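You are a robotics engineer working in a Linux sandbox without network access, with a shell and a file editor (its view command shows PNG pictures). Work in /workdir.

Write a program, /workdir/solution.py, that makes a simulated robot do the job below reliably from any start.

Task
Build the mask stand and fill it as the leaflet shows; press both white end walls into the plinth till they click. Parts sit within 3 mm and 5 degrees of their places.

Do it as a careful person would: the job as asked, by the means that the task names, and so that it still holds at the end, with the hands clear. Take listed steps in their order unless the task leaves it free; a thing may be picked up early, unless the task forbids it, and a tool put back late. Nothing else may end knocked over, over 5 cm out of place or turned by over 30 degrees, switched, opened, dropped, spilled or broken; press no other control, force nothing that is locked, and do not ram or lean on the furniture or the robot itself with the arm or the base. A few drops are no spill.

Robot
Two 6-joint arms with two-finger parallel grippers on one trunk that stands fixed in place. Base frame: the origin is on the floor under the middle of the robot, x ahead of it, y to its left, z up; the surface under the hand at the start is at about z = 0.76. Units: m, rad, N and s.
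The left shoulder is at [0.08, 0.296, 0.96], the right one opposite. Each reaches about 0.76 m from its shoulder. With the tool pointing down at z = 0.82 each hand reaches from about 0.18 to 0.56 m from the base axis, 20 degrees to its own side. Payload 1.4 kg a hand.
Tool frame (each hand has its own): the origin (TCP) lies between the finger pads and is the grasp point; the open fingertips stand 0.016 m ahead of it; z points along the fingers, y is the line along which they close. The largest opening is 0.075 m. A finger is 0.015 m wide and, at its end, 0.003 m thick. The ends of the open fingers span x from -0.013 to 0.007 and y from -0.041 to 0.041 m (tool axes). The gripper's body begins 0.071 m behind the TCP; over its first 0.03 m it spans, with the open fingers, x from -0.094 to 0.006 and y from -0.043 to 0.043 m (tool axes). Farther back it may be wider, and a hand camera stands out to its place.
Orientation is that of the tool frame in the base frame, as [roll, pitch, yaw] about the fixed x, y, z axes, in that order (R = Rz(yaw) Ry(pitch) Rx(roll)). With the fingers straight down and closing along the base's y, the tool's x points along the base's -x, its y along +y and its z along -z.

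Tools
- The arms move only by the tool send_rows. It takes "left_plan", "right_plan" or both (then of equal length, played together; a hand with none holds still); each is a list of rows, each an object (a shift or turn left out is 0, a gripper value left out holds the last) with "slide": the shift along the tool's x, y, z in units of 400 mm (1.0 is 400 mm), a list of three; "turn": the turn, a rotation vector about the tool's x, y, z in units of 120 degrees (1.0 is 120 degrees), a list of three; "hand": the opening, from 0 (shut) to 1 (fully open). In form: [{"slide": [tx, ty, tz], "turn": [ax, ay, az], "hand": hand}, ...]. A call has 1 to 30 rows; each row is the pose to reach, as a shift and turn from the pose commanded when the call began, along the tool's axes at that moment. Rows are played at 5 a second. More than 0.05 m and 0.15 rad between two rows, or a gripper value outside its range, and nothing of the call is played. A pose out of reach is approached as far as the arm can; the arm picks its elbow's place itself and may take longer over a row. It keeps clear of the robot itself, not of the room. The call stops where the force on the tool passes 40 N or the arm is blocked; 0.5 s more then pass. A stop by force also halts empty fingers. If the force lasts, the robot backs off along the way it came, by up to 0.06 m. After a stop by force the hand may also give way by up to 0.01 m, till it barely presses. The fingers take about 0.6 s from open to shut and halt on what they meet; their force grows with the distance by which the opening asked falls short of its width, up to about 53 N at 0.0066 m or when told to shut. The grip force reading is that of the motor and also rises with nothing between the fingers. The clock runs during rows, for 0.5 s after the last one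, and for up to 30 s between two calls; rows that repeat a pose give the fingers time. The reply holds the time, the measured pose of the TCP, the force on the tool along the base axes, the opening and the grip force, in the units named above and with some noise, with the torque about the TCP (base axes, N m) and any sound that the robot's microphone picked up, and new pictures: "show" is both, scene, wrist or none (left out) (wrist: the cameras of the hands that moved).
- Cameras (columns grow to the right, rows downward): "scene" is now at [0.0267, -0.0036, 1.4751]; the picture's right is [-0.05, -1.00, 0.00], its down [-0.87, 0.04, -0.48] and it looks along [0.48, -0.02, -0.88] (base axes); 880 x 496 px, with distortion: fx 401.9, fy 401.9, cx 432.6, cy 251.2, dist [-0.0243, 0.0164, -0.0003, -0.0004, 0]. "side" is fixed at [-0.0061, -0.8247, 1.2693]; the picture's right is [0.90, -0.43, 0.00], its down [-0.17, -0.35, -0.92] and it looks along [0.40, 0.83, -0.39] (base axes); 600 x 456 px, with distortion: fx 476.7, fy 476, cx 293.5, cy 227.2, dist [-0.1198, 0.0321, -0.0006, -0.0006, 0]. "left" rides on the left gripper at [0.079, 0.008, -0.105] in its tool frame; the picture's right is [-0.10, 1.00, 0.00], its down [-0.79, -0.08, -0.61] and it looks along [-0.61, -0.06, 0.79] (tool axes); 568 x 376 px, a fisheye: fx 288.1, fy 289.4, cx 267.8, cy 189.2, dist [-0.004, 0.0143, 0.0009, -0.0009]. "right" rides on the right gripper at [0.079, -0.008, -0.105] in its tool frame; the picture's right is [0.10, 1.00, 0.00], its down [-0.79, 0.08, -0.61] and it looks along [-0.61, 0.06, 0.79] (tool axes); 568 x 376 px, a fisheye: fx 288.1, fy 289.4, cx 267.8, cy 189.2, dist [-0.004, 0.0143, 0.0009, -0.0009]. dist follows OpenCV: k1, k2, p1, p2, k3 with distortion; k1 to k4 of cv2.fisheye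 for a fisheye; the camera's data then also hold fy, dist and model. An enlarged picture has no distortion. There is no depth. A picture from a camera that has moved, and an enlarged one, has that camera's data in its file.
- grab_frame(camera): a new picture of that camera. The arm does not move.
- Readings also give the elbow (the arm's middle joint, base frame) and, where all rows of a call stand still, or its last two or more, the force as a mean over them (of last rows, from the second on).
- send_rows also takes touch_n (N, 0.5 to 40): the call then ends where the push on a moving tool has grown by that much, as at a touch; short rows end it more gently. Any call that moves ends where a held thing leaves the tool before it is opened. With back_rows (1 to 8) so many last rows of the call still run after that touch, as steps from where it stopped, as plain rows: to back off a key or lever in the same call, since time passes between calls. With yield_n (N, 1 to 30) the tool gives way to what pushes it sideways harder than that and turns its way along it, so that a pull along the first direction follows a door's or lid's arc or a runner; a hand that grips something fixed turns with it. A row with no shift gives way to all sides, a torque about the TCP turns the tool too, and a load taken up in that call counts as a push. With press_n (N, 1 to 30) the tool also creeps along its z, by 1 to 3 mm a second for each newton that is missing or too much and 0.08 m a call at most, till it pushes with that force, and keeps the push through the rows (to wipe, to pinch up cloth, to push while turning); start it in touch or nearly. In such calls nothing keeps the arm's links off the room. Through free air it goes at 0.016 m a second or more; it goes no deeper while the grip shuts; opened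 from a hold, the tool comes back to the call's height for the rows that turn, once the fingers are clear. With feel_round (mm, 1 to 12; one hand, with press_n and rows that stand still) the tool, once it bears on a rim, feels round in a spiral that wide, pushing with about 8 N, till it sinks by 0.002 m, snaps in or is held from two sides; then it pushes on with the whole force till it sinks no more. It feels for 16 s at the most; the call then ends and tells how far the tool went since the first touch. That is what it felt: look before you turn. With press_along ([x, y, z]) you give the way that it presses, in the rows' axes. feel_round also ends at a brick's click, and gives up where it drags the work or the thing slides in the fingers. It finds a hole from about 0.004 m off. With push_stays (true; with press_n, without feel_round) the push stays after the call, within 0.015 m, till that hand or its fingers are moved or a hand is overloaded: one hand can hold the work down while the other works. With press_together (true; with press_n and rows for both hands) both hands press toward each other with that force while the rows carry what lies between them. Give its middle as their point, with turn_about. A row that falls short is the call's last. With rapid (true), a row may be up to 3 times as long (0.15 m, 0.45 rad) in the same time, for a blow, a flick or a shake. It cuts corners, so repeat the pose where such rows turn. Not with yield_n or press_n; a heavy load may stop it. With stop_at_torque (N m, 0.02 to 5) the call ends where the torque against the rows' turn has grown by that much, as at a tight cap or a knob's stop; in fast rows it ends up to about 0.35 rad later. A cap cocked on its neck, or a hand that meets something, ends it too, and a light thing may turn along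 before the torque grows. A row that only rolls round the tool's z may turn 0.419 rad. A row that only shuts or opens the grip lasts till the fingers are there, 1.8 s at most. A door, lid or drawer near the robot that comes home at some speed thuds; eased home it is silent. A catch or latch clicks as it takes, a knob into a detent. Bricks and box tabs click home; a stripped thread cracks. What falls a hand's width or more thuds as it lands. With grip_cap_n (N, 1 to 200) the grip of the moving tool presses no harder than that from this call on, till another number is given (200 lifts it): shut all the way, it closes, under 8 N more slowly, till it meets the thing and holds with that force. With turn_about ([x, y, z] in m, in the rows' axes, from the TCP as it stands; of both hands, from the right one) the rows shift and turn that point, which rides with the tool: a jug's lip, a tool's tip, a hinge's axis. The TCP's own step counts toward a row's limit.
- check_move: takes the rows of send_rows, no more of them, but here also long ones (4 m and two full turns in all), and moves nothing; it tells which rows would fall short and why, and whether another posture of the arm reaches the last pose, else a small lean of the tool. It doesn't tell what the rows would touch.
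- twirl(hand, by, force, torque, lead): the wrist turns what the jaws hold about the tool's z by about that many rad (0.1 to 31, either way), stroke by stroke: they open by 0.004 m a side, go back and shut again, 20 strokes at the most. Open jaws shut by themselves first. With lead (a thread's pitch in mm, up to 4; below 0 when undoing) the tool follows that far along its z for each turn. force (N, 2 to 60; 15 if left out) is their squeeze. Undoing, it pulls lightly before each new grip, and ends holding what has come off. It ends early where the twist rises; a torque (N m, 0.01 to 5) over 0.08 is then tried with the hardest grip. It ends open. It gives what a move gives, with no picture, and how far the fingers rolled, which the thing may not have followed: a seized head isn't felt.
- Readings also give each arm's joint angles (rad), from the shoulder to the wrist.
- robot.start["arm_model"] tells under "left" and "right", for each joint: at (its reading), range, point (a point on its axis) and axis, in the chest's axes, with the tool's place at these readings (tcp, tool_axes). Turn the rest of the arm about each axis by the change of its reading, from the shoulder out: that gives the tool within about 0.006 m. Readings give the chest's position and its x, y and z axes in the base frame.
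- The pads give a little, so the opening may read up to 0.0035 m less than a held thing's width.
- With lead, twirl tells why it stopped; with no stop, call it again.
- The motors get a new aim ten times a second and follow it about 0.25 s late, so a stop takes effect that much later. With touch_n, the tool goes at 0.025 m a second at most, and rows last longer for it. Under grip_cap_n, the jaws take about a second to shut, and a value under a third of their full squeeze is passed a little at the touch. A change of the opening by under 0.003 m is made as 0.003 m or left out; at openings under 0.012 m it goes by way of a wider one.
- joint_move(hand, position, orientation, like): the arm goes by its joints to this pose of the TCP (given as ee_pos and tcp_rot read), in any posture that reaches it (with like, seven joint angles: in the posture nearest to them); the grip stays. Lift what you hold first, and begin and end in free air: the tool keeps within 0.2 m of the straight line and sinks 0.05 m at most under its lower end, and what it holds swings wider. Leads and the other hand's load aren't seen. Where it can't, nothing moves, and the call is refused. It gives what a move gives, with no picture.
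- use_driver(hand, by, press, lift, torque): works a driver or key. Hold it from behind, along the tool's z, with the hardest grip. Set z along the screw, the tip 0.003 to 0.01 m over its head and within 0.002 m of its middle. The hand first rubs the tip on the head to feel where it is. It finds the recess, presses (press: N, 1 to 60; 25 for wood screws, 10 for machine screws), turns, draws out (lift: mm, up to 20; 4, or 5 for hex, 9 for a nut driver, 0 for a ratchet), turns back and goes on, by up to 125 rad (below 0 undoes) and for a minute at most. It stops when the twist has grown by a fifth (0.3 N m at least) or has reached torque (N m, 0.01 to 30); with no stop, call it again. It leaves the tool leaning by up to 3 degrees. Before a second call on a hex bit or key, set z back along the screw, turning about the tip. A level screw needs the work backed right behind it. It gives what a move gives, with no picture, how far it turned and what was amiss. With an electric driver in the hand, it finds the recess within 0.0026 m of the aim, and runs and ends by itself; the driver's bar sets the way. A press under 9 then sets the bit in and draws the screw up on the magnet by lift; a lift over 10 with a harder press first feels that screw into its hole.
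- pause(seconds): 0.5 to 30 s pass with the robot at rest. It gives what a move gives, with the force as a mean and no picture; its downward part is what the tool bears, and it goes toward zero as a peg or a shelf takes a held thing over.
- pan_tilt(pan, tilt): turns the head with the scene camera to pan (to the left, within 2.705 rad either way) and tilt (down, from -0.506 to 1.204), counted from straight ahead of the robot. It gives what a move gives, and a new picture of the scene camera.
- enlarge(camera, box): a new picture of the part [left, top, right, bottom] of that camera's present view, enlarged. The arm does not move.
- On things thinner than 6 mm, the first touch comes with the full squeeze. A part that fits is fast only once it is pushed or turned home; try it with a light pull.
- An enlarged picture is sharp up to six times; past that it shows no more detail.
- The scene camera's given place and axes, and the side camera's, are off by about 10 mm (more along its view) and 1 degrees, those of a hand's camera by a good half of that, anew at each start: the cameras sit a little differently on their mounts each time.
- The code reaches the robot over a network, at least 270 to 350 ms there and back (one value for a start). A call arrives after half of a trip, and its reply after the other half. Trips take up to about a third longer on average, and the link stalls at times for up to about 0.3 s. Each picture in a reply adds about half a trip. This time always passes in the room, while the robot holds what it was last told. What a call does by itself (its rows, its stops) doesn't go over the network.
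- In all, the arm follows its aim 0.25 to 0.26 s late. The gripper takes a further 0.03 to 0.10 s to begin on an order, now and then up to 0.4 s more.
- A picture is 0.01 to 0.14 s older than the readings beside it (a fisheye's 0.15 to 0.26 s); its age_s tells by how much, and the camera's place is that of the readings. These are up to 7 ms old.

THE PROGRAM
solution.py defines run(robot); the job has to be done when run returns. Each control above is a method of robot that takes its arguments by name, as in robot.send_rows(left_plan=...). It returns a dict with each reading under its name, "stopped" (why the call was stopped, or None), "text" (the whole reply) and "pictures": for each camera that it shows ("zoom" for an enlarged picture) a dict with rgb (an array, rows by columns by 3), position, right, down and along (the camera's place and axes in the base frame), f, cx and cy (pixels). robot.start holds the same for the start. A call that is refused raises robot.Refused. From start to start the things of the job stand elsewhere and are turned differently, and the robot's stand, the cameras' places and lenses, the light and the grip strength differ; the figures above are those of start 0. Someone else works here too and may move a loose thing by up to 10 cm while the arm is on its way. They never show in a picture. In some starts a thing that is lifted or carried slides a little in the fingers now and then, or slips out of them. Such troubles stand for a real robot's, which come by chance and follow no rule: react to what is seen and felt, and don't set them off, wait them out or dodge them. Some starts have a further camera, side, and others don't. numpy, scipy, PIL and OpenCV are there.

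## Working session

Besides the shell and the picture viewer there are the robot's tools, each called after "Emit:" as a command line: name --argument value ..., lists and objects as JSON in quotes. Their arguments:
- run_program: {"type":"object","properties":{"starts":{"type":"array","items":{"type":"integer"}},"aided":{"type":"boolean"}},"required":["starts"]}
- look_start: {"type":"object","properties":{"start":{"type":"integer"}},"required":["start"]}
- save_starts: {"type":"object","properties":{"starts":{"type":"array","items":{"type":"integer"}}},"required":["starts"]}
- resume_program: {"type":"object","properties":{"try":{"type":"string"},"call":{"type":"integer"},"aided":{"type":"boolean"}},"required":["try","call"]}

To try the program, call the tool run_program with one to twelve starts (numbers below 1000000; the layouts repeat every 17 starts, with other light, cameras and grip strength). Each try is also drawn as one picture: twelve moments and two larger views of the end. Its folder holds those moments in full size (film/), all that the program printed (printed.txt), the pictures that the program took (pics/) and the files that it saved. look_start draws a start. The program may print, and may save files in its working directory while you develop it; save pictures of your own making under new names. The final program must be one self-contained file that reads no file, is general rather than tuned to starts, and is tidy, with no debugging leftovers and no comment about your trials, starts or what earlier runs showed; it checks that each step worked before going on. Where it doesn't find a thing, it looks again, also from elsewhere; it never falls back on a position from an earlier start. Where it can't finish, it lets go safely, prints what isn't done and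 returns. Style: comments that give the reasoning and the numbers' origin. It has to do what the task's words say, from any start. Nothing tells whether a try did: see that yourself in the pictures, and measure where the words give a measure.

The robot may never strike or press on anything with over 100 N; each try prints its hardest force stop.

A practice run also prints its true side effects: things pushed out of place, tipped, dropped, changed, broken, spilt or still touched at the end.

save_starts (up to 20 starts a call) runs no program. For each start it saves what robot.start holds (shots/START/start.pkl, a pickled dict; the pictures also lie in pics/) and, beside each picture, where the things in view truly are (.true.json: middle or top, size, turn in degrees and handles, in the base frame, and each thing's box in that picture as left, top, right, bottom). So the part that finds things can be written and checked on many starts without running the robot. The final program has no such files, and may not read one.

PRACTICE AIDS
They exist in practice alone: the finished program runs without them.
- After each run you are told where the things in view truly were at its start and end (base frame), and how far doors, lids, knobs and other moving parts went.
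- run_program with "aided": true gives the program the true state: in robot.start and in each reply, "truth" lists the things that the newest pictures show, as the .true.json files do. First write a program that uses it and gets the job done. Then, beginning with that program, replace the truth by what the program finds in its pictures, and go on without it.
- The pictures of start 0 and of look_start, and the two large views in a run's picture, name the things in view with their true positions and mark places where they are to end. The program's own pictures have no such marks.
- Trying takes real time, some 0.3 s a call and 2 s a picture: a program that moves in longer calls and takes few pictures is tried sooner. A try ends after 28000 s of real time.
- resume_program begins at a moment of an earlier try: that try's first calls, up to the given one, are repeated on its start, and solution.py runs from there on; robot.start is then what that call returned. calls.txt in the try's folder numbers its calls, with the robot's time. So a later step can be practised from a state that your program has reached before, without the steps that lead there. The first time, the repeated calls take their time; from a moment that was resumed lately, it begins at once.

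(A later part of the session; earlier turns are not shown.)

```bash
cd /workdir && cat src/90_steps.py src/99_run.py
```

```text
# -------------------------------------------------------- taking and fitting

BUNDLE_GRIP = 20  # N: holds a bundle of masks without crushing it
CLICK_FORCES = (12, 20, 28, 36)  # N; the robot stops a call at 40
SHUT_TIP = 18 * MM  # how far the shut fingertips stand ahead of the TCP


def shows(fit, thing, share=0.5):
    count, found = fit.support(thing)
    return count >= 25 and found >= share


def close_on(bench, arm, part, width):
    """Shut the fingers on a part and make sure that they hold it."""
    arm.set_opening(0, grip_cap_n=BUNDLE_GRIP if part in bench.bundles else 200)
    arm.note(bench.robot.call("pause", seconds=0.8))
    arm.width = width
    if not arm.holds():
        raise Trouble(f"the fingers missed the {part.name}")


def reach_for(bench, arm, part, grip, opening):
    """Bring the open fingers round a part, correcting by the hand's camera."""
    bench.park(bench.other(arm))
    obstacles = bench.obstacles(arm, [part])
    bench.travel(arm, way_out(arm, part.T @ grip, opening, obstacles, 0.065), opening)
    if not shows(bench.look(arm, [part], part.corners), part):
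        raise Trouble(f"the {part.name} is not where it was")
    arm.glide(part.T @ grip, 0.008)
    bench.look(arm, [part])
    if apart(arm.hand, part.T @ grip)[0] > 1.5 * MM:
        arm.glide(part.T @ grip)


def take(bench, part, carry):
    arm, thick = carry.arm, part.shape.size[0]
    lean = abs(carry.closing[0, 2])
    reach_for(bench, arm, part, carry.closing, thick + 0.02 + 0.03 * lean)
    close_on(bench, arm, part, thick)
    part.ride_on(None)
    arm.load, arm.grip = part, carry.holding @ inverse(part.T @ carry.closing) @ arm.hand
    arm.grip[0, 3] = 0  # the jaws centre it
    # 25 mm clears the 16 mm blocks that parts stand between.
    arm.glide(shifted(arm.hand, 0.025 * Z), 0.005, tremor=1.5)
    if not shows(bench.look(arm, overhead=part.corners, loose=3), part):
        raise Trouble(f"the {part.name} can't be seen in the hand")


def foot_of(part, goal):
    """Where the two ends of a part's foot are, less where they should be."""
    ends = np.outer([-1, 1], Y) * part.shape.high[1]
    return apply(inverse(goal) @ part.T, ends) - ends


def look_at_stand(bench, arm, loose=1):
    """See the held part and the stand together, and make sure of both."""
    part = arm.load
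    points = np.vstack([part.corners, bench.plinth.corners])
    for loose in (loose, 6):
        fit = bench.look(arm, [bench.plinth], points, loose)
        if shows(fit, part, 0.65) and shows(fit, bench.plinth):
            return
    if not (shows(fit, part) and shows(fit, bench.plinth)):
        raise Trouble(f"the {part.name} and the plinth can't both be seen")


def bring(bench, arm, way, touching=False):
    """Move the held part through poses that are given in the plinth's frame.
    The catch of a wall springs at a nudge of 1 N, so walls are touched softly."""
    hands = [arm.hand]
    for T in way:
        hands += line(hands[-1], bench.plinth.T @ T @ arm.grip, 0.002, 0.01)
    if arm.spare(hands).min() < -0.01:
        raise Trouble(f"the {arm.side} arm can't reach that far")
    if touching and arm.load not in bench.walls:
        arm.creep(arm.joints(hands[1:]))
    else:
        arm.follow(arm.joints(hands[1:]), tremor=1.5, free=not touching)


def line_up(bench, arm, T):
    """Hover with the part's foot as near to a pose as friction allows: each
    settling lands within about a millimetre, so try a few."""
    for allowed in (0.4, 0.5, 0.6, 0.8, 1.0):
        bring(bench, arm, [T])
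        miss = foot_of(arm.load, bench.plinth.T @ T)
        if abs(miss * [1, 0.6, 0]).max() < allowed * MM:
            break


def way_in(bench, arm, place):
    """The held part's poses over its opening, just inside it, and well in.

    A slot has only 0.5 mm of play. So a wall goes in with its nearer corner
    first and 6 mm short of the slot's end, slides up to that end, and is
    then set upright: only the line-up across the slot has to be right.
    """
    part = arm.load
    end = 0
    if part in bench.walls:
        along = (bench.plinth.T @ place)[:3, 1]
        end = -np.sign(along @ (arm.hand[:3, 3] - arm.chain.shoulder))
    corner = at(y=end * part.shape.high[1])

    def lowered(depth, short, tilt):
        return (place @ at(0, -end * short * MM, part.mouth - depth * MM)
                @ corner @ spin(X, -end * tilt * DEG) @ inverse(corner))

    return (lowered(-3, 6, 4), lowered(6, 6, 4),
            [lowered(6, -3, 4), lowered(8, -3, 0), lowered(9, 0, 0)])


def lower_into(bench, arm, place):
    """Carry the held part to the stand and lower it into its place."""
    part = arm.load

    def heights():
        return foot_of(part, bench.plinth.T @ place)[:, 2]

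    bench.travel(arm, bench.plinth.T @ at(z=part.entry + 0.02) @ place @ arm.grip)
    look_at_stand(bench, arm, loose=3)
    over, inside, further = way_in(bench, arm, place)
    bring(bench, arm, [at(z=part.entry - part.mouth + 0.002) @ over])
    # Should the pictures mislead, later attempts aim a little to each side.
    for aside in ((0, 0), (0, 0), (0, 0), (1, 0), (-1, 0), (0, 1), (0, -1), (2, 0), (-2, 0)):
        aside = at(*np.array(aside) * MM)
        look_at_stand(bench, arm)
        line_up(bench, arm, over @ aside)
        bring(bench, arm, [inside @ aside], touching=True)
        print("dip", foot_of(part, bench.plinth.T @ at(z=part.mouth) @ place).ravel() / MM)
        if heights().min() < part.mouth - 0.002:
            bring(bench, arm, further, touching=True)
            look_at_stand(bench, arm)
            print("in", foot_of(part, bench.plinth.T @ at(z=part.mouth) @ place).ravel() / MM)
            if heights().max() < part.mouth - 0.003:
                break
        bring(bench, arm, [at(z=0.003) @ over], touching=True)
    else:
        raise Trouble(f"the {part.name} does not go in")
    # In stages, so that a jam is noticed before the soft arm pushes hard.
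    top = heights().mean()
    for stage in np.linspace(top, 0.001, int(top / 0.04) + 2)[1:]:
        bring(bench, arm, [at(z=stage) @ place], touching=True)
        print("stage", round(stage / MM), foot_of(part, bench.plinth.T @ at(z=stage) @ place).ravel() / MM)
        if heights().min() > stage + 0.012:
            raise Trouble(f"the {part.name} jams")


def press_down(bench, arm, forces):
    """Press straight down, harder each time, till a click is heard. The aim
    of each joint leads by just what the force bends it. Returns that force."""
    rest = arm.q + arm.sag
    lever = arm.chain.jacobian(arm.q).T @ np.r_[-Z, 0, 0, 0] / arm.STIFFNESS
    force, clicks = 0, bench.robot.heard["snap"]
    for harder in forces:
        ramp = np.r_[np.linspace(force, harder, 4)[1:], harder, harder]
        force = harder
        with suppress(Trouble):  # the robot may stop a hard push by itself
            arm.play(rest + np.outer(ramp, lever))
        if bench.robot.heard["snap"] > clicks or arm.adrift:
            break
    if arm.adrift:
        print("blocked", force, arm.reply[arm.side + "_contact_force"])
        arm.regain()
    arm.play(np.array([rest] * 2))
    return force if bench.robot.heard["snap"] > clicks else None


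def press_on(bench, part, spots, forces, arms):
    """Press a part of the stand down with the shut fingers of one of these
    arms, at the handiest of some spots along its top."""
    hands, costs = [], []
    for y, pitch, roll, yaw in product(spots, range(-45, 16, 15), range(-30, 31, 15),
                                       range(-90, 91, 45)):
        tip = apply(part.T, [0, y * MM, part.shape.high[2]])
        hands.append(at(*tip) @ spin(Y, pitch * DEG) @ spin(X, roll * DEG)
                     @ spin(Z, yaw * DEG) @ DOWN @ at(z=-SHUT_TIP))
        costs.append((pitch / 20) ** 2 + (roll / 15) ** 2 + abs(y) / 60)
    hands = np.array(hands)
    costs = np.array([costs + sum(awkwardness(arm, at(z=z) @ hands, 0, bench.obstacles(
        arm, [part], parked=True)) for z in (0.002, 0.025)) for arm in arms])
    if costs.min() == np.inf:
        raise Trouble(f"no hand can press on the {part.name}")
    side, k = np.unravel_index(costs.argmin(), costs.shape)
    arm, spot = arms[side], inverse(part.T) @ hands[k]
    bench.park(bench.other(arm))
    bench.travel(arm, at(z=0.025) @ hands[k], 0)
    bench.look(arm, [bench.plinth, part], np.vstack([part.corners, bench.plinth.corners]))
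    arm.glide(at(z=0.008) @ part.T @ spot, 0.005)
    arm.creep(arm.joints(line(arm.hand, at(z=-0.002) @ part.T @ spot, 0.002, 0.01)))
    print("touch", gap(part.T @ spot, arm.hand)[:3] / MM)
    touching = arm.hand
    force = press_down(bench, arm, forces)
    part.pops = bench.robot.heard["pop"]
    arm.play(arm.joints([at(z=z) @ touching for z in (0.008, 0.025)]) + arm.sag)
    return force


def let_go(bench, arm):
    part, arm.load = arm.load, None
    opening = max(part.shape.size[0] + 0.008, 0.014)
    arm.set_opening(opening)
    away = way_out(arm, arm.hand, opening, bench.obstacles(arm, [part]), 0.06)
    arm.creep(arm.joints(line(arm.hand, away, 0.006, 0.02)))


def click_walls(bench):
    """Press each wall that has not clicked yet. A nudge at a wall's top can
    also spring its catch. That is heard as a pop but can't be seen, so a wall
    not pressed since the last pop is pressed again."""
    for attempt in range(12):
        doubtful = [wall for wall in bench.walls if wall.carrier and (
            not wall.click_force or wall.pops < bench.robot.heard["pop"])]
        if not doubtful:
            return
        wall = min(doubtful, key=lambda wall: wall.pops)
        # A wall that is home stays silent, so more than it took is no use.
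        forces = [f for f in CLICK_FORCES if f <= (wall.click_force or 40) + 8]
        arms = bench.arms if wall.click_force or not attempt else [bench.arms[attempt % 2]]
        with suppress(Trouble):
            force = press_on(bench, wall, (-30, -20, 20, 30), forces, arms)
            print("again", wall.name, force)
            wall.click_force = wall.click_force or force
    raise Trouble(f"the {wall.name} can't be made to click for good")


def install(bench, part):
    if not bench.holder(part):
        if part.T[2, 2] < 0.98:
            raise Trouble(f"the {part.name} is lying down")
        places = [part.place] + [part.place @ HALF_TURN] * part.either_way
        carry = Carry(bench, part, [bench.plinth.T @ p for p in places], part.entry)
        if carry.cost == np.inf:
            raise Trouble(f"no hand can take the {part.name} to its place")
        part.place = inverse(bench.plinth.T) @ carry.goal
        take(bench, part, carry)
    arm, place = bench.holder(part), part.place
    lower_into(bench, arm, place)
    if part in bench.walls:
        part.click_force = press_down(bench, arm, CLICK_FORCES)
        part.pops = bench.robot.heard["pop"]
        print("click", part.click_force)
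    part.ride_on(bench.plinth)
    let_go(bench, arm)
    bench.look(arm, [bench.plinth, part], np.vstack([part.corners, bench.plinth.corners]))
    print("placed", gap(place, part.local)[:3] / MM, gap(place, part.local)[3:] / DEG)


# ------------------------------------------------------------------ the job

ATTEMPTS = 5  # for each part


def recover(bench):
    """After a mishap: note what has left a hand, and free the fingers."""
    for arm in bench.arms:
        arm.note(bench.robot.call("pause", seconds=1.0))
        if arm.adrift:
            arm.regain()
        if arm.load and not arm.holds():
            arm.load.T, arm.load = None, None
        if not arm.load:
            arm.set_opening(min(arm.opening + 0.012, arm.WIDEST))
        elif bench.plinth.T is not None:
            now = inverse(bench.plinth.T) @ arm.load.T
            off = gap(arm.load.place, now)
            if abs(off[:2]).max() < 0.02 and off[2] < arm.load.entry + 0.01:
                bring(bench, arm, [at(z=arm.load.entry + 0.02 - off[2]) @ now], True)


def build(bench):
    get_ready(bench)
    for step in (bench.walls, bench.panels, bench.bundles, [bench.rail]):
        failures = Counter()
        while todo := [part for part in step if not part.carrier]:
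            # Within a step the order is free: a difficult part waits its turn.
            part = min(todo, key=lambda part: (not bench.holder(part), failures[part]))
            try:
                survey(bench)
                if part.T is None or bench.plinth.T is None:
                    raise Trouble(f"the {part.name} or the plinth is not to be seen")
                install(bench, part)
            except Trouble as trouble:
                print("trouble", trouble)
                failures[part] += 1
                recover(bench)
                if failures[part] == ATTEMPTS:
                    raise
        click_walls(bench)


def run(robot):
    bench = Bench(robot)
    try:
        build(bench)
    except (Trouble, robot.Refused) as trouble:
        left = [part.name for part in bench.parts if not part.carrier]
        print(f"Not finished: {trouble}. Not in place: {', '.join(left) or 'nothing'}.")
    for arm in bench.arms:
        with suppress(Trouble, robot.Refused):
            bench.park(arm)
```

```bash
cd /workdir && cat src/20_kinematics.py src/30_shapes.py src/40_vision.py src/50_clearance.py
```

```text
# ------------------------------------------------------------- kinematics

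class Chain:
    """The joints of one arm, as robot.start["arm_model"] gives them.

    A swivel carries three parallel hinges (shoulder, elbow, wrist), then come
    a sideways hinge and the roll, whose axes cross. So the joint angles of a
    tool pose follow in closed form, for many poses at once.
    """

    USED = [0, 1, 3, 4, 5, 6]  # the model's third joint is a locked dummy

    def __init__(self, model, chest):
        self.rest = np.array(model["at"])[self.USED]
        self.limits = np.array(model["range"])[self.USED]
        self.points = apply(chest, np.array(model["point"])[self.USED])
        self.axes = unit(np.array(model["axis"])[self.USED] @ chest[:3, :3].T)
        axes = Rotation.from_matrix(np.array(model["tool_axes"]).T)
        self.tool = chest @ pose(axes.as_matrix(), model["tcp"])
        self.shoulder = self.points[1]
        roll, axis = self.points[5], self.axes[5]
        self.cross = roll + axis * ((self.points[4] - roll) @ axis)
        self.cross_in_tool = apply(inverse(self.tool), self.cross)

    def forward(self, q):
        """The tool's pose for each row of joint angles."""
        T = self.tool
        turns = (np.reshape(q, (-1, 6)) - self.rest).T
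        for point, axis, angle in zip(self.points[::-1], self.axes[::-1],
                                      turns[::-1]):
            step = np.tile(np.eye(4), (len(angle), 1, 1))
            step[:, :3, :3] = Rotation.from_rotvec(np.outer(angle, axis)).as_matrix()
            step[:, :3, 3] = point - step[:, :3, :3] @ point
            T = step @ T
        return T

    def jacobian(self, q):
        """How the tool is nudged by a turn of each joint."""
        here, *there = self.forward(q + 1e-4 * np.eye(7, 6, -1))
        return np.array([gap(here, T) for T in there]).T / 1e-4

    def solve(self, poses):
        """Joint angles, and the places of elbow, wrist and axis crossing."""
        T = np.asarray(poses).reshape(-1, 4, 4)
        swivel, hinge = self.axes[0], self.axes[1]
        base, shoulder, elbow, wrist = self.points[:4]
        level = np.array([1.0, 1.0, 0.0])
        cross = T[:, :3, 3] + T[:, :3, :3] @ self.cross_in_tool
        q0 = angle_about(swivel, (self.cross - base) * level,
                         (cross - base) * level)
        # Everything else is worked out with the swivel turned back.
        ahead = rotated(T[:, :3, 2], swivel, -q0)
        side = rotated(T[:, :3, 0], swivel, -q0)
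        aim = base + rotated(cross - base, swivel, -q0)
        pitch = angle_about(hinge, np.cross(hinge, self.tool[:3, 2]),
                            np.cross(hinge, ahead))
        aim = aim - rotated(self.cross - wrist, hinge, pitch) - shoulder
        upper, fore = elbow - shoulder, wrist - elbow
        a, b = np.linalg.norm(upper), np.linalg.norm(fore)
        cosine = (np.sum(aim ** 2, 1) - a * a - b * b) / (2 * a * b)
        bend = angle_about(hinge, upper, fore)
        q2 = np.sign(bend) * np.arccos(np.clip(cosine, -1, 1)) - bend
        q1 = angle_about(hinge, upper + rotated(fore, hinge, q2), aim)
        q3 = wrapped(pitch - q1 - q2)
        sideways = rotated(self.axes[4], hinge, pitch)
        q4 = angle_about(sideways, rotated(self.tool[:3, 2], hinge, pitch),
                         ahead)
        rolled = rotated(rotated(self.tool[:3, 0], hinge, pitch), sideways, q4)
        q5 = angle_about(ahead * np.sign(self.axes[5] @ self.tool[:3, 2]),
                         rolled, side)
        signs = np.r_[1, np.sign(self.axes[1:4] @ hinge), 1, 1]
        q = self.rest + np.stack([q0, q1, q2, q3, q4, q5], 1) * signs
        q[:, 5] = wrapped(q[:, 5])
        links = [shoulder + rotated(upper, hinge, q1), shoulder + aim]
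        links = [base + rotated(p - base, swivel, q0) for p in links]
        return q, np.stack(links + [cross], 1)

    def spare(self, q):
        """The least distance (rad) to a joint's limit; below 0 out of reach.
        A nearly straight elbow follows badly, so that counts as a limit too."""
        slack = np.minimum(q - self.limits[:, 0], self.limits[:, 1] - q)
        return np.minimum(slack.min(1), q[:, 2] - 0.45)


# ----------------------------------------------------------------- shapes

def crossed_boxes(boxes, points, eye):
    """The slab test: at which share of the way from each point to the eye
    does the line last leave a box? 0 where it crosses none."""
    with np.errstate(divide="ignore", invalid="ignore"):
        t = (boxes[:, :, None] - points[:, None]) / (eye - points)[:, None]
    enter, leave = t.min(1).max(2), t.max(1).min(2)
    return np.where((enter < leave) & (enter < 1), leave, 0).max(0, initial=0)


class Shape:
    """A solid made of boxes less box-shaped cuts, with points on its edges.

    Boxes are (x0, x1, y0, y1, z0, z1) in millimetres. Edges are rounded with
    the radius given, which moves their place in a picture a little.
    """

    SPACING = 1.5 * MM

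    def __init__(self, solids, cuts=(), radius=0.5):
        self.radius = radius * MM
        every = np.array(list(solids) + list(cuts), float).reshape(-1, 3, 2)
        grid = [np.unique(every[:, a]) for a in range(3)]
        full = np.zeros([len(g) - 1 for g in grid], bool)
        for k, box in enumerate(every):
            cells = [slice(*np.searchsorted(g, b)) for g, b in zip(grid, box)]
            full[tuple(cells)] = k < len(solids)
        grid = [g * MM for g in grid]
        self.low = np.array([g[0] for g in grid])
        self.high = np.array([g[-1] for g in grid])
        self.size = self.high - self.low
        self.middle = (self.high + self.low) / 2
        self.bounds = np.array([self.low, self.high])
        self.boxes = self._merge(full, grid)
        self.hull = self.boxes if len(solids) > 1 else self.bounds  # cuts filled in
        self._sample_edges(full, grid)

    @staticmethod
    def _merge(full, grid):
        """Cover the filled cells with few boxes, for ray tests."""
        boxes, todo = [], full.copy()
        while todo.any():
            low = np.argwhere(todo)[0]
            high = low + 1
            for a in np.argsort(full.shape):
                while high[a] < full.shape[a]:
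                    more = high + np.eye(3, dtype=int)[a]
                    if not full[tuple(map(slice, low, more))].all():
                        break
                    high = more
            todo[tuple(map(slice, low, high))] = False
            boxes.append([[g[i] for g, i in zip(grid, end)]
                          for end in (low, high)])
        return np.array(boxes)

    def _sample_edges(self, full, grid):
        """An edge runs where one or three of four cells round it are full."""
        rows = []
        for a in range(3):
            b, c = (a + 1) % 3, (a + 2) % 3
            cells = np.pad(full.transpose(a, b, c), 1).astype(int)
            for j, k in np.ndindex(len(grid[b]), len(grid[c])):
                round_it = cells[:, j:j + 2, k:k + 2].reshape(-1, 4)
                kind = round_it @ [1, 2, 4, 8]
                ends = np.flatnonzero(np.diff(kind))
                for i, stop in zip(ends, ends[1:]):
                    four = round_it[i + 1]
                    if four.sum() not in (1, 3):
                        continue
                    convex = four.sum() == 1
                    odd = np.argmax(four == convex)
                    sign = -1 if convex else 1
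                    sides = (sign * (2 * (odd // 2) - 1) * np.eye(3)[b],
                             sign * (2 * (odd % 2) - 1) * np.eye(3)[c])
                    first = grid[a][i] + self.radius + 0.5 * MM
                    last = grid[a][stop] - self.radius - 0.5 * MM
                    count = max(1, int((last - first) / self.SPACING))
                    for t in (np.arange(count) + 0.5) / count:
                        p = np.zeros(3)
                        p[[a, b, c]] = (first + t * (last - first),
                                        grid[b][j], grid[c][k])
                        rows.append(np.r_[p, np.eye(3)[a], *sides, convex])
        rows = np.array(rows)
        self.points, self.along, self.face_a, self.face_b = np.split(
            rows[:, :12], 4, 1)
        self.convex = rows[:, 12] > 0
        # An evenly spread number for each point, to thin the points out by.
        self.rank = (np.arange(len(rows)) * 0.618034) % 1

    def outline(self, eye):
        """Where the rounded edges appear from an eye in the shape's frame,
        which of them face it, and which of those bound the silhouette."""
        ray = unit(eye - self.points)
        a = np.sum(ray * self.face_a, 1)
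        b = np.sum(ray * self.face_b, 1)
        out = unit(self.face_a + self.face_b)
        # A face seen almost edge-on is too thin to show both of its edges.
        rim = self.convex & (np.minimum(a, b) < 0.02)
        facing = np.where(self.convex, np.maximum(a, b) > 0.02,
                          np.minimum(a, b) > 0.1)
        across = unit(np.cross(ray, self.along))
        across *= np.sign(np.sum(across * out, 1))[:, None]
        bulge = np.where(rim[:, None], across, out) - self.face_a - self.face_b
        points = self.points + self.radius * self.convex[:, None] * bulge
        return points, out, facing, rim

    def hides(self, points, eye):
        """Whether the solid lies between an eye and each of the points."""
        return crossed_boxes(self.boxes, points[None], eye[None, None]) > 0

    def distance(self, points):
        """Distance of points from the solid; below 0 inside one of its boxes."""
        d = np.maximum(self.boxes[:, 0, None] - points,
                       points - self.boxes[:, 1, None])
        outside = np.linalg.norm(np.maximum(d, 0), axis=2)
        return (outside + np.minimum(d.max(2), 0)).min(0)


class Wire(Shape):
    """Lines (in millimetres) that show from wherever the camera is."""

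    def __init__(self, lines):
        rows = [np.r_[p, unit(b - a)] for points in np.array(lines) * MM
                for a, b in zip(points, points[1:])
                for p in np.linspace(a, b, 12)[1:-1]]
        self.points, self.along = np.split(np.array(rows), 2, 1)
        self.rank = np.zeros(len(rows))

    def outline(self, eye):
        every = np.ones(len(self.points), bool)
        return self.points, 0 * self.points, every, every


def block(thick, long, z0, z1, x=0.0, y=0.0):
    return (x - thick / 2, x + thick / 2, y - long / 2, y + long / 2, z0, z1)


# ----------------------------------------------------- fitting to pictures

class Body:
    """A thing or a camera with a pose T in the room. It may ride on another."""

    def __init__(self, name, shape=None, T=None):
        self.name, self.shape = name, shape
        self.carrier, self.local = None, T

    @property
    def T(self):
        if self.carrier is None or self.local is None:
            return self.local
        return None if self.carrier.T is None else self.carrier.T @ self.local

    @T.setter
    def T(self, T):
        alone = self.carrier is None or T is None
        self.local = T if alone else inverse(self.carrier.T) @ T

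    def ride_on(self, carrier):
        T, self.carrier = self.T, carrier
        self.T = T

    def mover(self, free):
        """The free body that this one moves with, if any."""
        return self if self in free else self.carrier if self.carrier in free else None


def set_poses(bodies, poses):
    """Carriers first, so that their riders end up where they are told."""
    for body, T in sorted(zip(bodies, poses), key=lambda pair: bool(pair[0].carrier)):
        body.T = T


def camera_pose(picture):
    axes = np.stack([picture[k] for k in ("right", "down", "along")], 1)
    return pose(Rotation.from_matrix(axes).as_matrix(), picture["position"])


class View:
    """An enlarged (so undistorted) picture and the camera that took it."""

    def __init__(self, picture, camera):
        self.camera = camera
        self.f = picture["f"]
        # cx and cy count from the picture's corner, arrays from pixel centres.
        self.centre = np.array([picture["cx"], picture["cy"]]) - 0.5
        self.rgb = np.asarray(picture["rgb"], np.float32)
        self.size = np.array(self.rgb.shape[1::-1])
        smooth = cv2.GaussianBlur(self.rgb, (0, 0), 1.0)
        self.slopes = [cv2.Sobel(smooth, -1, *d, scale=1 / 8)
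                       for d in ((1, 0), (0, 1))]
        # Most of a picture is plain, so the median slope is its grain.
        self.grain = np.median(np.linalg.norm(self.slopes[0], axis=2)) + 0.1
        self.blockers = None  # Boxes of the robot's parts that are in the way

    def project(self, points):
        local = apply(inverse(self.camera.T), points)
        depth = np.maximum(local[..., 2:], 1e-3)
        return self.f * local[..., :2] / depth + self.centre, local[..., 2]

    def holds(self, pixels, border=3):
        return ((pixels > border) & (pixels < self.size - 1 - border)).all(-1)

    def hidden(self, points, solids):
        eye = self.camera.T[:3, 3]
        hidden = np.zeros(len(points), bool)
        if self.blockers:
            hidden = self.blockers.crossed(points, eye) > 0
        for shape, T in solids:
            back = inverse(T)
            hidden[~hidden] = shape.hides(apply(back, points[~hidden]),
                                          apply(back, eye))
        return hidden


def read_pixels(image, pixels):
    grid = np.asarray(pixels, np.float32)
    flat = grid.reshape(-1, 2)
    spare = -len(flat) % 256  # remap takes maps under 32768 rows only
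    flat = np.pad(flat, ((0, spare), (0, 0))).reshape(-1, 256, 2)
    got = cv2.remap(image, flat, None, cv2.INTER_LINEAR,
                    borderMode=cv2.BORDER_REPLICATE)
    got = got.reshape(flat.shape[0] * 256, -1)[:grid.size // 2]
    return got.reshape(grid.shape[:-1] + image.shape[2:])


class Marks:
    """The points of one body's edges that one view should show."""

    PITCH = 6  # pixels between the points used

    def __init__(self, view, body, solids):
        self.view, self.body = view, body
        shape, T = body.shape, body.T
        eye = apply(inverse(T), view.camera.T[:3, 3])
        local, out, facing, rim = shape.outline(eye)
        points = apply(T, local)
        pixels, depth = view.project(points)
        run = view.project(apply(T, local + shape.along * shape.SPACING))[0]
        run -= pixels
        keep = (facing & (depth > 0.03) & view.holds(pixels)
                & (shape.rank < np.linalg.norm(run, axis=1) / self.PITCH))
        lifted = apply(T, shape.points[keep] + out[keep] * 0.2 * MM)
        keep[keep] = ~view.hidden(lifted, solids)
        self.index, self.rim = np.flatnonzero(keep), rim[keep]
        self.points, self.pixels = points[keep], pixels[keep]
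        self.normals = unit(run[keep])[:, ::-1] * [1, -1]
        # Pixels that each point moves across its edge for a metre's shift.
        off = (self.pixels - view.centre) / view.f
        slope = np.c_[self.normals, -np.sum(self.normals * off, 1)]
        self.gain = slope @ view.camera.T[:3, :3].T * view.f / depth[keep, None]

    def __len__(self):
        return len(self.points)

    def jacobian(self, free):
        J = np.zeros((len(self), 6 * len(free)))
        for body, sign in ((self.body.mover(free), 1), (self.view.camera, -1)):
            if body in free:
                k = 6 * free.index(body)
                arm = self.points - body.T[:3, 3]
                J[:, k:k + 6] += sign * np.c_[self.gain, np.cross(arm, self.gain)]
        return J

    def edges(self, reach, most=8):
        """Offsets and strengths (0 to 1) of the picture's edges that run
        past each point, within so many pixels."""
        steps = np.arange(-reach - 1, reach + 2)
        n = self.normals[:, None]
        across = np.zeros((len(self), len(steps), 3), np.float32)
        along = across.copy()
        for side in (-2, 0, 2):
            where = (self.pixels[:, None] + n * steps[:, None]
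                     + side * n[..., ::-1] * [1, -1])
            gx, gy = (read_pixels(s, where) for s in self.view.slopes)
            across += (gx * n[..., :1] + gy * n[..., 1:]) / 3
            along += (gx * n[..., 1:] - gy * n[..., :1]) / 3
        size = np.linalg.norm(across, axis=2)
        before, here, after = size[:, :-2], size[:, 1:-1], size[:, 2:]
        clear = (here - 2 * np.linalg.norm(along, axis=2)[:, 1:-1]
                 - 1.2 * self.view.grain)
        clear = np.maximum(clear, 0) * (here >= before) * (here > after)
        strength = clear / (clear + 2.0)
        curve = np.minimum(before - 2 * here + after, -1e-6)
        offset = steps[1:-1] + np.clip((before - after) / (2 * curve), -1, 1)
        best = np.argsort(-strength, 1)[:, :most]
        pad = ((0, 0), (0, most - best.shape[1]))
        return (np.pad(np.take_along_axis(offset, best, 1), pad),
                np.pad(np.take_along_axis(strength, best, 1), pad))


class Prior:
    """A body is expected at a pose, in the room or relative to an anchor,
    give or take so many millimetres and degrees along the pose's own axes."""

    def __init__(self, body, T, mm, deg, anchor=None):
        self.body, self.T, self.anchor = body, T, anchor
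        self.spread = np.r_[np.ones(3) * mm * MM, np.ones(3) * deg * DEG]

    def rows(self, free):
        wanted = self.T if self.anchor is None else self.anchor.T @ self.T
        scale = np.kron(np.eye(2), wanted[:3, :3].T) / self.spread[:, None]
        J = np.zeros((6, 6 * len(free)))
        if self.body in free:
            k = 6 * free.index(self.body)
            J[:, k:k + 6] = scale
        if self.anchor in free:
            k = 6 * free.index(self.anchor)
            lever = np.eye(6)
            lever[:3, 3:] = np.cross(wanted[:3, 3] - self.anchor.T[:3, 3],
                                     np.eye(3))
            J[:, k:k + 6] -= scale @ lever
        return J, scale @ gap(wanted, self.body.T)


EDGE_NOISE = 1.0  # pixels; neighbouring points err alike, so it is generous
STRAY = 0.25      # an edge this weak and right on the spot counts for half


def match(offsets, strengths, moved, blur):
    """For each point, where its edge lies and how sure that is."""
    near = strengths * np.exp(-0.5 * ((offsets - moved[..., None]) / blur) ** 2)
    total = near.sum(-1) + 1e-9
    return (near * offsets).sum(-1) / total, total / (total + STRAY)


def fit_once(marks, free, priors, reach, tries, rng):
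    """One linearised fit. Edges are matched softly, first widely and then
    narrowly, from several guesses at once; the best match is taken."""
    J = np.vstack([m.jacobian(free) for m in marks])
    P, miss = (np.concatenate(a) for a in zip(*(p.rows(free) for p in priors)))
    held, pull = P.T @ P, -P.T @ miss
    loose = np.linalg.inv(held)
    if reach is None:
        wander = np.sqrt(np.sum(J @ loose * J, 1))
        reach = int(np.clip(2.5 * np.percentile(wander, 80), 4, 60))
    offsets, strengths = (np.vstack(a) for a in
                          zip(*(m.edges(reach) for m in marks)))
    steps = rng.multivariate_normal(loose @ pull, loose, tries,
                                    method="cholesky")
    steps[0] = 0
    first = reach / (3 if tries == 1 else 5)
    for blur in np.geomspace(max(first, 1.2), 0.8, 10):
        aim, sure = match(offsets, strengths, steps @ J.T, blur)
        weight = sure / max(EDGE_NOISE, blur) ** 2
        H = (J.T * weight[:, None]) @ J + held
        steps = np.linalg.solve(H, ((weight * aim) @ J + pull)[..., None])[..., 0]
    sure = match(offsets, strengths, steps @ J.T, 1.0)[1]
    cost = np.sum((steps @ P.T + miss) ** 2, 1)
    best = np.argmax(sure.sum(1) - 1.5 * cost)
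    set_poses(free, [nudged(body.T, step)
                     for body, step in zip(free, steps[best].reshape(-1, 6))])
    return np.split(sure[best], np.cumsum([len(m) for m in marks])[:-1]), H[best]


class Fit:
    """Moves the free bodies till the edges of the seen ones match the views.
    All of the solids can hide edges."""

    def __init__(self, views, seen, solids, free, priors, tries=24):
        rng = np.random.default_rng(0)
        self.marks, self.sure, self.free, self.H = [], [], free, None
        rounds = [(None, tries), (6, 1), (3, 1)] if tries else [(4, 1), (3, 1)]
        for reach, count in rounds:
            placed = [(b.shape, b.T) for b in solids]
            marks = [Marks(v, b, placed) for v in views for b in seen
                     if b.mover(free) or v.camera in free]
            self.marks = [m for m in marks if len(m)]
            if not self.marks:
                self.sure = []
                return
            self.sure, self.H = fit_once(self.marks, free, priors, reach,
                                         count, rng)

    def support(self, body=None):
        """How many points should show, and which share found their edge."""
        sure = [s for m, s in zip(self.marks, self.sure) if body in (None, m.body)]
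        found = np.concatenate(sure + [[]]) > 0.4
        return len(found), found.sum() / max(len(found), 1)


# -------------------------------------------------------------- clearance

def hand_boxes(opening):
    """The hand in its tool frame (mm), taken from pictures of it: two
    wedge-shaped fingers in steps, the carriage, the motor and the camera."""
    half = opening / 2 / MM
    steps = ((8, 16, -9, 3.5), (0, 8, -14, 5), (-12, 0, -20, 7), (-26, -12, -28, 13),
             (-41, -26, -42, 20), (-56, -41, -65, 25), (-71, -56, -90, 28))
    fingers = [(x0, 7, *sorted((s * half, s * (half + thick))), z0, z1)
               for s in (-1, 1) for z0, z1, x0, thick in steps]
    return fingers + [(-94, 6, -45, 45, -92, -71), (-76, -12, -32, 32, -195, -92),
                      (68, 108, -24, 24, -140, -103)]


class Boxes:
    """Oriented boxes: for each of several moments, the same set of them."""

    def __init__(self, middles, axes, halves):
        self.middles, self.axes = middles, axes
        self.halves = np.broadcast_to(halves, middles.shape)

    @classmethod
    def riding(cls, poses, corners):
        """Boxes (low and high corner) that ride with each of the poses."""
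        T = np.asarray(poses).reshape(-1, 4, 4)
        corners = np.asarray(corners).reshape(-1, 2, 3)
        middles = corners.mean(1) @ T[:, :3, :3].transpose(0, 2, 1)
        axes = np.repeat(T[:, None, :3, :3], len(corners), 1)
        return cls(middles + T[:, None, :3, 3], axes,
                   (corners[:, 1] - corners[:, 0]) / 2)

    @classmethod
    def join(cls, sets):
        return cls(*(np.concatenate([getattr(s, name) for s in sets], 1)
                     for name in ("middles", "axes", "halves")))

    def clearance(self, fixed, enough=0.04):
        """For each moment, the least gap to a fixed set of boxes, by the
        separating-axis test. Gaps over `enough` aren't told apart."""
        least = np.full(len(self.middles), enough)
        between = fixed.middles[0] - self.middles[:, :, None]
        local = np.einsum("nabi,bij->nabj", between, fixed.axes[0])
        rough = (np.linalg.norm(np.maximum(abs(local) - fixed.halves[0], 0), axis=3)
                 - np.linalg.norm(self.halves, axis=2)[..., None])
        n, a, b = np.nonzero(rough < enough)
        A = self.axes[n, a].transpose(0, 2, 1)
        B = fixed.axes[0, b].transpose(0, 2, 1)
        crossed = np.cross(A[:, :, None], B[:, None]).reshape(-1, 9, 3)
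        ways = unit(np.concatenate([A, B, crossed], 1))
        gaps = abs(ways @ between[n, a, b, :, None])
        for axes, halves in ((A, self.halves[n, a]), (B, fixed.halves[0, b])):
            gaps -= abs(ways @ axes.transpose(0, 2, 1)) @ halves[..., None]
        gaps[np.linalg.norm(ways, axis=2) < 0.5] = -1
        np.minimum.at(least, n, gaps.max((1, 2), initial=-1))
        return least

    def crossed(self, points, eye):
        """As crossed_boxes, for the boxes of the first moment."""
        local = np.einsum("bpi,bij->bpj", np.vstack([eye, points])
                          - self.middles[0, :, None], self.axes[0])
        ends = np.stack([-self.halves[0], self.halves[0]], 1)
        return crossed_boxes(ends, local[:, 1:], local[:, :1])


def corners_of(boxes):
    return np.array(boxes, float).reshape(-1, 3, 2).transpose(0, 2, 1) * MM
```

```bash
cd /workdir && cat src/60_arm.py src/65_route.py
```

```text
# ---------------------------------------------------------------- the arms

class Trouble(Exception):
    """A step did not work out."""


class Listener:
    """The robot's controls, with a count of the sounds in their replies."""

    def __init__(self, robot):
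        self.controls, self.start, self.heard = robot, robot.start, Counter()

    def call(self, control, **arguments):
        reply = getattr(self.controls, control)(**arguments)
        for sounds in re.findall(r"heard: (.*)", reply["text"]):
            self.heard.update(re.findall(r"[a-z]+", sounds))
        return reply


class Calibration:
    """Where the hand truly is, given its readings.

    The readings err by millimetres and degrees. The hand's camera shows the
    true pose; a shift of the base, offsets of the joints and a shift of the
    tool are fitted to all that it has shown.
    """

    SPREAD = np.r_[np.array([12, 12, 3]) * MM, np.array([0.3, 0.3, 1]) * DEG,
                   np.array([1, 1, 1, 2, 2, 3]) * DEG,
                   np.ones(3) * 2 * MM, np.ones(3) * 1.5 * DEG]
    NOISE = np.r_[np.ones(3) * 1.5 * MM, np.ones(3) * 0.35 * DEG]

    def __init__(self, chain):
        self.chain = chain
        self.held, self.pull = np.diag(self.SPREAD ** -2), np.zeros(18)
        self.base, self.offsets, self.tool = np.eye(4), np.zeros(6), np.eye(4)

    def hands(self, q):
        return self.base @ self.chain.forward(q + self.offsets) @ self.tool

    def solve(self, hands):
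        """As Chain.solve, for true poses of the hand."""
        q, links = self.chain.solve(inverse(self.base) @ hands
                                    @ inverse(self.tool))
        return q - self.offsets, apply(self.base, links)

    def slopes(self, q):
        T = self.chain.forward(q)[0]
        base = np.eye(6)
        base[:3, 3:] = np.cross(T[:3, 3], np.eye(3))
        return np.c_[base, self.chain.jacobian(q), np.kron(np.eye(2), T[:3, :3])]

    def learn(self, q, hand):
        A = self.slopes(q) / self.NOISE[:, None]
        known = np.linalg.solve(self.held, self.pull)
        miss = gap(self.hands(q)[0], hand) / self.NOISE
        self.held += A.T @ A
        self.pull += A.T @ (miss + A @ known)
        base, self.offsets, tool = np.linalg.solve(self.held, self.pull).reshape(3, 6)
        self.base, self.tool = nudged(np.eye(4), base), nudged(np.eye(4), tool)

    def doubt(self, q):
        """How many millimetres and degrees the estimate may be off."""
        A = self.slopes(q)
        spread = np.sqrt(np.diag(A @ np.linalg.solve(self.held, A.T))
                         + self.NOISE ** 2)
        return spread[:3].max() / MM, spread[3:].max() / DEG


class Arm:
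    """One arm, moved by true poses of its hand."""

    # Friction lets each joint rest this far (rad) either side of its aim. A
    # tremor of twice that, fading out, leaves the tool within half a
    # millimetre. Shoulder and elbow swing against each other to keep it small.
    TREMOR = np.array([4.5, 12, -10.5, 13, 9, 8]) * 1e-3
    FADE = np.linspace(2.4, 0.8, 10)
    STIFFNESS = np.array([80.0, 80, 80, 10, 10, 10])  # N m per rad
    WIDEST = 75 * MM

    def __init__(self, robot, side):
        self.robot, self.side = robot, side
        start = robot.start
        chest = pose(np.array(start["chest axes"]).T, start["chest position"])
        self.chain = Chain(start["arm_model"][side], chest)
        self.calibration = Calibration(self.chain)
        self.note(start)
        self.lens = start["pictures"][side]
        self.mount = inverse(self.read) @ camera_pose(self.lens)
        self.camera = Body(side + " camera")
        self.order = self.read      # the pose last commanded
        self.adrift = True          # ... which is only a guess at times
        self.sag = np.zeros(6)      # aim less reading of the joints, at rest
        self.leftover = np.zeros(6)  # what the calibration misses just here
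        self.load = self.grip = None  # the held part, and the hand in its frame
        self.width = 0.0            # of the part, between the fingers

    def note(self, reply):
        self.reply = reply
        angles = Rotation.from_euler("xyz", reply[self.side + "_tcp_rot"])
        self.read = pose(angles.as_matrix(), reply[self.side + "_ee_pos"])
        self.q = self.chain.solve(self.read)[0][0]
        self.opening = reply[self.side + "_gripper_width"]

    @property
    def hand(self):
        return nudged(self.calibration.hands(self.q)[0], self.leftover)

    def holds(self):
        """Whether the fingers stand as far apart as the load is wide there.
        The pads give by up to 3.5 mm."""
        return max(self.width - 5 * MM, 0.4 * MM) < self.opening < self.width + 4 * MM

    def saw_hand_at(self, hand):
        self.calibration.learn(self.q, hand)
        self.leftover = gap(self.calibration.hands(self.q)[0], hand)

    def joints(self, hands):
        return self.calibration.solve(
            np.array([nudged(T, -self.leftover) for T in hands]))[0]

    def spare(self, hands):
        return self.chain.spare(self.calibration.solve(np.asarray(hands))[0])

    def boxes(self, hands, opening):
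        """The hand, the wrist and the two long links at each of its poses."""
        hands = np.reshape(hands, (-1, 4, 4))
        elbow, wrist, cross = self.calibration.solve(hands)[1].transpose(1, 0, 2)
        hinge = unit(np.cross(Z, cross - self.chain.points[0]))
        # The wrist's link runs 0.0735 m down and 0.04 m back to the crossing;
        # the sideways hinge's motor sticks out 0.1 m ahead of that.
        outward = rotated(unit(wrist - cross), hinge,
                          np.array(90 * DEG + np.arctan2(0.04, 0.0735)))
        links = ((self.chain.shoulder + 0 * elbow, elbow, 0.04),
                 (elbow, wrist, 0.036), (wrist, cross, 0.04),
                 (cross, cross + 0.07 * outward, 0.034))
        sets = [Boxes.riding(hands, corners_of(hand_boxes(opening)))]
        for start, end, half in links:
            along = unit(end - start)
            axes = np.stack([along, hinge, np.cross(along, hinge)], 2)
            halves = np.full(start.shape, half)
            halves[:, 0] = np.linalg.norm(end - start, axis=1) / 2 + 0.8 * half
            sets.append(Boxes((start + end)[:, None] / 2, axes[:, None],
                              halves[:, None]))
        return Boxes.join(sets)

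    def play(self, aims, opening=None, **options):
        """Send rows of joint aims."""
        low, high = self.chain.limits.T
        orders = []
        for T in self.chain.forward(np.clip(aims, low + 0.004, high - 0.004)):
            orders += line(([self.order] + orders)[-1], T, 0.048, 0.145)
        for first in range(0, len(orders), 30):
            rows = []
            for T in orders[first:first + 30]:
                step = inverse(self.order) @ T
                rows.append({"slide": (step[:3, 3] / 0.4).tolist(),
                             "turn": (turn_vector(step) / (120 * DEG)).tolist()})
                if opening is not None:
                    rows[-1]["hand"] = float(np.clip(opening / self.WIDEST, 0, 1))
            self.note(self.robot.call("send_rows", **{self.side + "_plan": rows}, **options))
            self.order = T
            if self.load:
                self.load.T = self.hand @ inverse(self.grip)
            if self.reply["stopped"] or "out of reach" in self.reply["text"]:
                self.order, self.adrift = self.read, True
                raise Trouble(f"the {self.side} arm was stopped: "
                              f"{self.reply['stopped'] or 'out of reach'}")

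    def regain(self):
        """Make the commanded pose known again, by an order in the base frame."""
        q = np.clip(self.q + self.sag, *(self.chain.limits + [0.02, -0.02]).T)
        self.order = self.chain.forward(q)[0]
        angles = Rotation.from_matrix(self.order[:3, :3]).as_euler("xyz")
        self.note(self.robot.call(
            "joint_move", hand=self.side, position=self.order[:3, 3].tolist(),
            orientation=angles.tolist(), like=np.insert(q, 2, 0).tolist()))
        self.adrift = False

    def follow(self, q, tremor=0.0, free=True, **options):
        """Go through joint angles, trembling on the way if asked, and settle
        at the last. If that is in free air, the sag is noted."""
        sizes = np.r_[np.full(len(q), tremor), self.FADE, 0]
        sizes *= (-1) ** np.arange(len(sizes))[::-1]
        q = np.vstack([q] + [q[-1]] * (len(self.FADE) + 1))
        self.play(q + self.sag + np.outer(sizes, self.TREMOR), **options)
        if free:
            self.sag += 0.45 * np.clip(q[-1] - self.q, -0.02, 0.02)

    def creep(self, q):
        """Go through joint angles with no tremor, which would shake what the
        hand touches. Instead, each moving joint's aim leads by its friction."""
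        way = np.vstack([self.q, q, q[-1], q[-1]])
        lead = np.clip((way[3:] - way[:-3]) / 0.004, -1, 1) * abs(self.TREMOR)
        self.play(np.vstack([q + lead, q[-1] + lead[-1]]) + self.sag)

    def glide(self, goal, pace=0.012, **options):
        """Move the hand along a straight line, so many metres to a row."""
        hands = line(self.hand, goal, pace, pace * 4)
        if self.spare(hands).min() < -0.01:
            raise Trouble(f"the {self.side} arm can't reach that far")
        self.follow(self.joints(hands), **options)

    def set_opening(self, opening, **options):
        aim = self.chain.solve(self.order)[0]
        self.play(np.repeat(aim, 3, 0), opening, **options)


# ------------------------------------------------------------------ routes

SWING = np.array([0.5, 0.5, 0.4, 0.25, 0.2, 0.12])  # tool's metres per rad


class Route:
    """A way for an arm from where it is to a pose of its hand: the shortest
    one through random postures that keeps clear, checked lazily."""

    # Fast moves stray by up to 10 mm and slow ones by half of that.
    MARGINS = (25 * MM, 14 * MM)

    def __init__(self, arm, goal, obstacles, opening):
        self.arm, self.goal = arm, goal
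        self.obstacles, self.opening = obstacles, opening
        self.ends = np.vstack([arm.q, arm.joints([goal])])
        self.end_room = self.room(self.ends)
        self.rng = np.random.default_rng(0)
        for self.margin in self.MARGINS:
            self.corners = self.search()
            if self.corners is not None:
                return
        raise Trouble(f"the {arm.side} arm finds no clear way")

    def room(self, q):
        arm = self.arm
        hands = arm.calibration.hands(q)
        boxes = [arm.boxes(hands, self.opening)]
        if arm.load:
            boxes.append(Boxes.riding(hands @ inverse(arm.grip),
                                      arm.load.shape.bounds))
        return Boxes.join(boxes).clearance(self.obstacles)

    def clear(self, q):
        """The ends may be close to things; from there on the gap has to grow."""
        away = np.linalg.norm((q[:, None] - self.ends) * SWING, axis=2)
        needed = (self.end_room - 0.25 * abs(self.end_room) - MM + 0.1 * away).min(1)
        return self.room(q) >= np.minimum(needed, self.margin)

    @staticmethod
    def between(a, b):
        count = int(np.linalg.norm((b - a) * SWING) / 0.01) + 2
        return np.linspace(a, b, count)

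    def exits(self):
        """Postures on straight lines from both ends, to get out of narrows."""
        hands = []
        for T in (self.arm.hand, self.goal):
            across = unit(T[:3, 1] * [1, 1, 0])
            ways = [Z] + [unit(rotated(across, Z, np.array(k * 90 * DEG)) + rise * Z)
                          for k in range(4) for rise in (0, 1)]
            hands += [shifted(T, far * way) for way in ways for far in (0.035, 0.07, 0.11)]
        return self.arm.joints(hands)

    def postures(self, spread, count=200):
        """Poses above the straight way, and postures scattered round them."""
        arm, start, (first, last) = self.arm, self.arm.hand, self.ends
        shares = np.clip(self.rng.uniform(-0.5, 1.5, count), 0, 1)
        lifts = self.rng.uniform(0, 0.2, count)
        step = gap(start, self.goal)
        q = arm.joints([shifted(nudged(start, share * step), lift * Z)
                        for share, lift in zip(shares, lifts)])
        lost = arm.chain.spare(q) < -0.5
        q[lost] = first + np.outer(shares[lost], last - first)
        q += self.rng.normal(0, spread, q.shape) / np.maximum(SWING, 0.4)
        return np.clip(q, *(arm.chain.limits + [0.06, -0.06]).T)

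    def passable(self, a, b):
        return self.clear(self.between(a, b)).all()

    def search(self):
        if self.passable(*self.ends):
            return self.ends
        nodes, checked = self.ends, {}
        for spread in (0, 0.01, 0.04, 0.1, 0.2):
            more = self.postures(spread) if spread else self.exits()
            more = more[self.arm.chain.spare(more) > 0.05]
            nodes = np.vstack([nodes, more[self.clear(more)][:70]])
            lengths = np.linalg.norm((nodes[:, None] - nodes) * SWING, axis=2)
            near = lengths.argsort(1).argsort(1) <= 12
            lengths *= near | near.T
            for _ in range(300):
                for leg, good in checked.items():
                    lengths[leg] *= good
                before = shortest_path(lengths, indices=0, return_predecessors=True)[1]
                way = [1]
                while way[0] > 0:
                    way.insert(0, before[way[0]])
                if way[0] < 0:
                    break
                legs = list(zip(way, way[1:]))
                for a, b in legs:
                    if (a, b) not in checked:
                        checked[a, b] = checked[b, a] = self.passable(nodes[a], nodes[b])
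                if all(checked[leg] for leg in legs):
                    return self.shortened(nodes[way])
        return None

    def shortened(self, corners):
        if len(corners) <= 2:
            return corners
        k = next((k for k in range(len(corners) - 1, 1, -1)
                  if self.passable(corners[0], corners[k])), 1)
        return np.vstack([corners[:1], self.shortened(corners[k:])])

    def rows(self, pace):
        """Joint angles row by row: slow at the corners and where it is tight."""
        rows = []
        for a, b in zip(self.corners, self.corners[1:]):
            q = self.between(a, b)
            gone = np.linalg.norm((q - a) * SWING, axis=1)
            ramp = np.sqrt(0.02 * (np.minimum(gone, gone[-1] - gone) + 0.003))
            tight = np.maximum(1.5 * (self.room(q) - 7 * MM), 0.007)
            speed = np.minimum(np.minimum(ramp, tight), pace)
            time = np.r_[0, np.cumsum(np.diff(gone) / np.minimum(speed[1:], speed[:-1]))]
            ticks = np.linspace(0, time[-1], int(time[-1]) + 2)[1:]
            rows.append(a + np.outer(np.interp(ticks, time, np.linspace(0, 1, len(q))), b - a))
        return np.vstack(rows)
```

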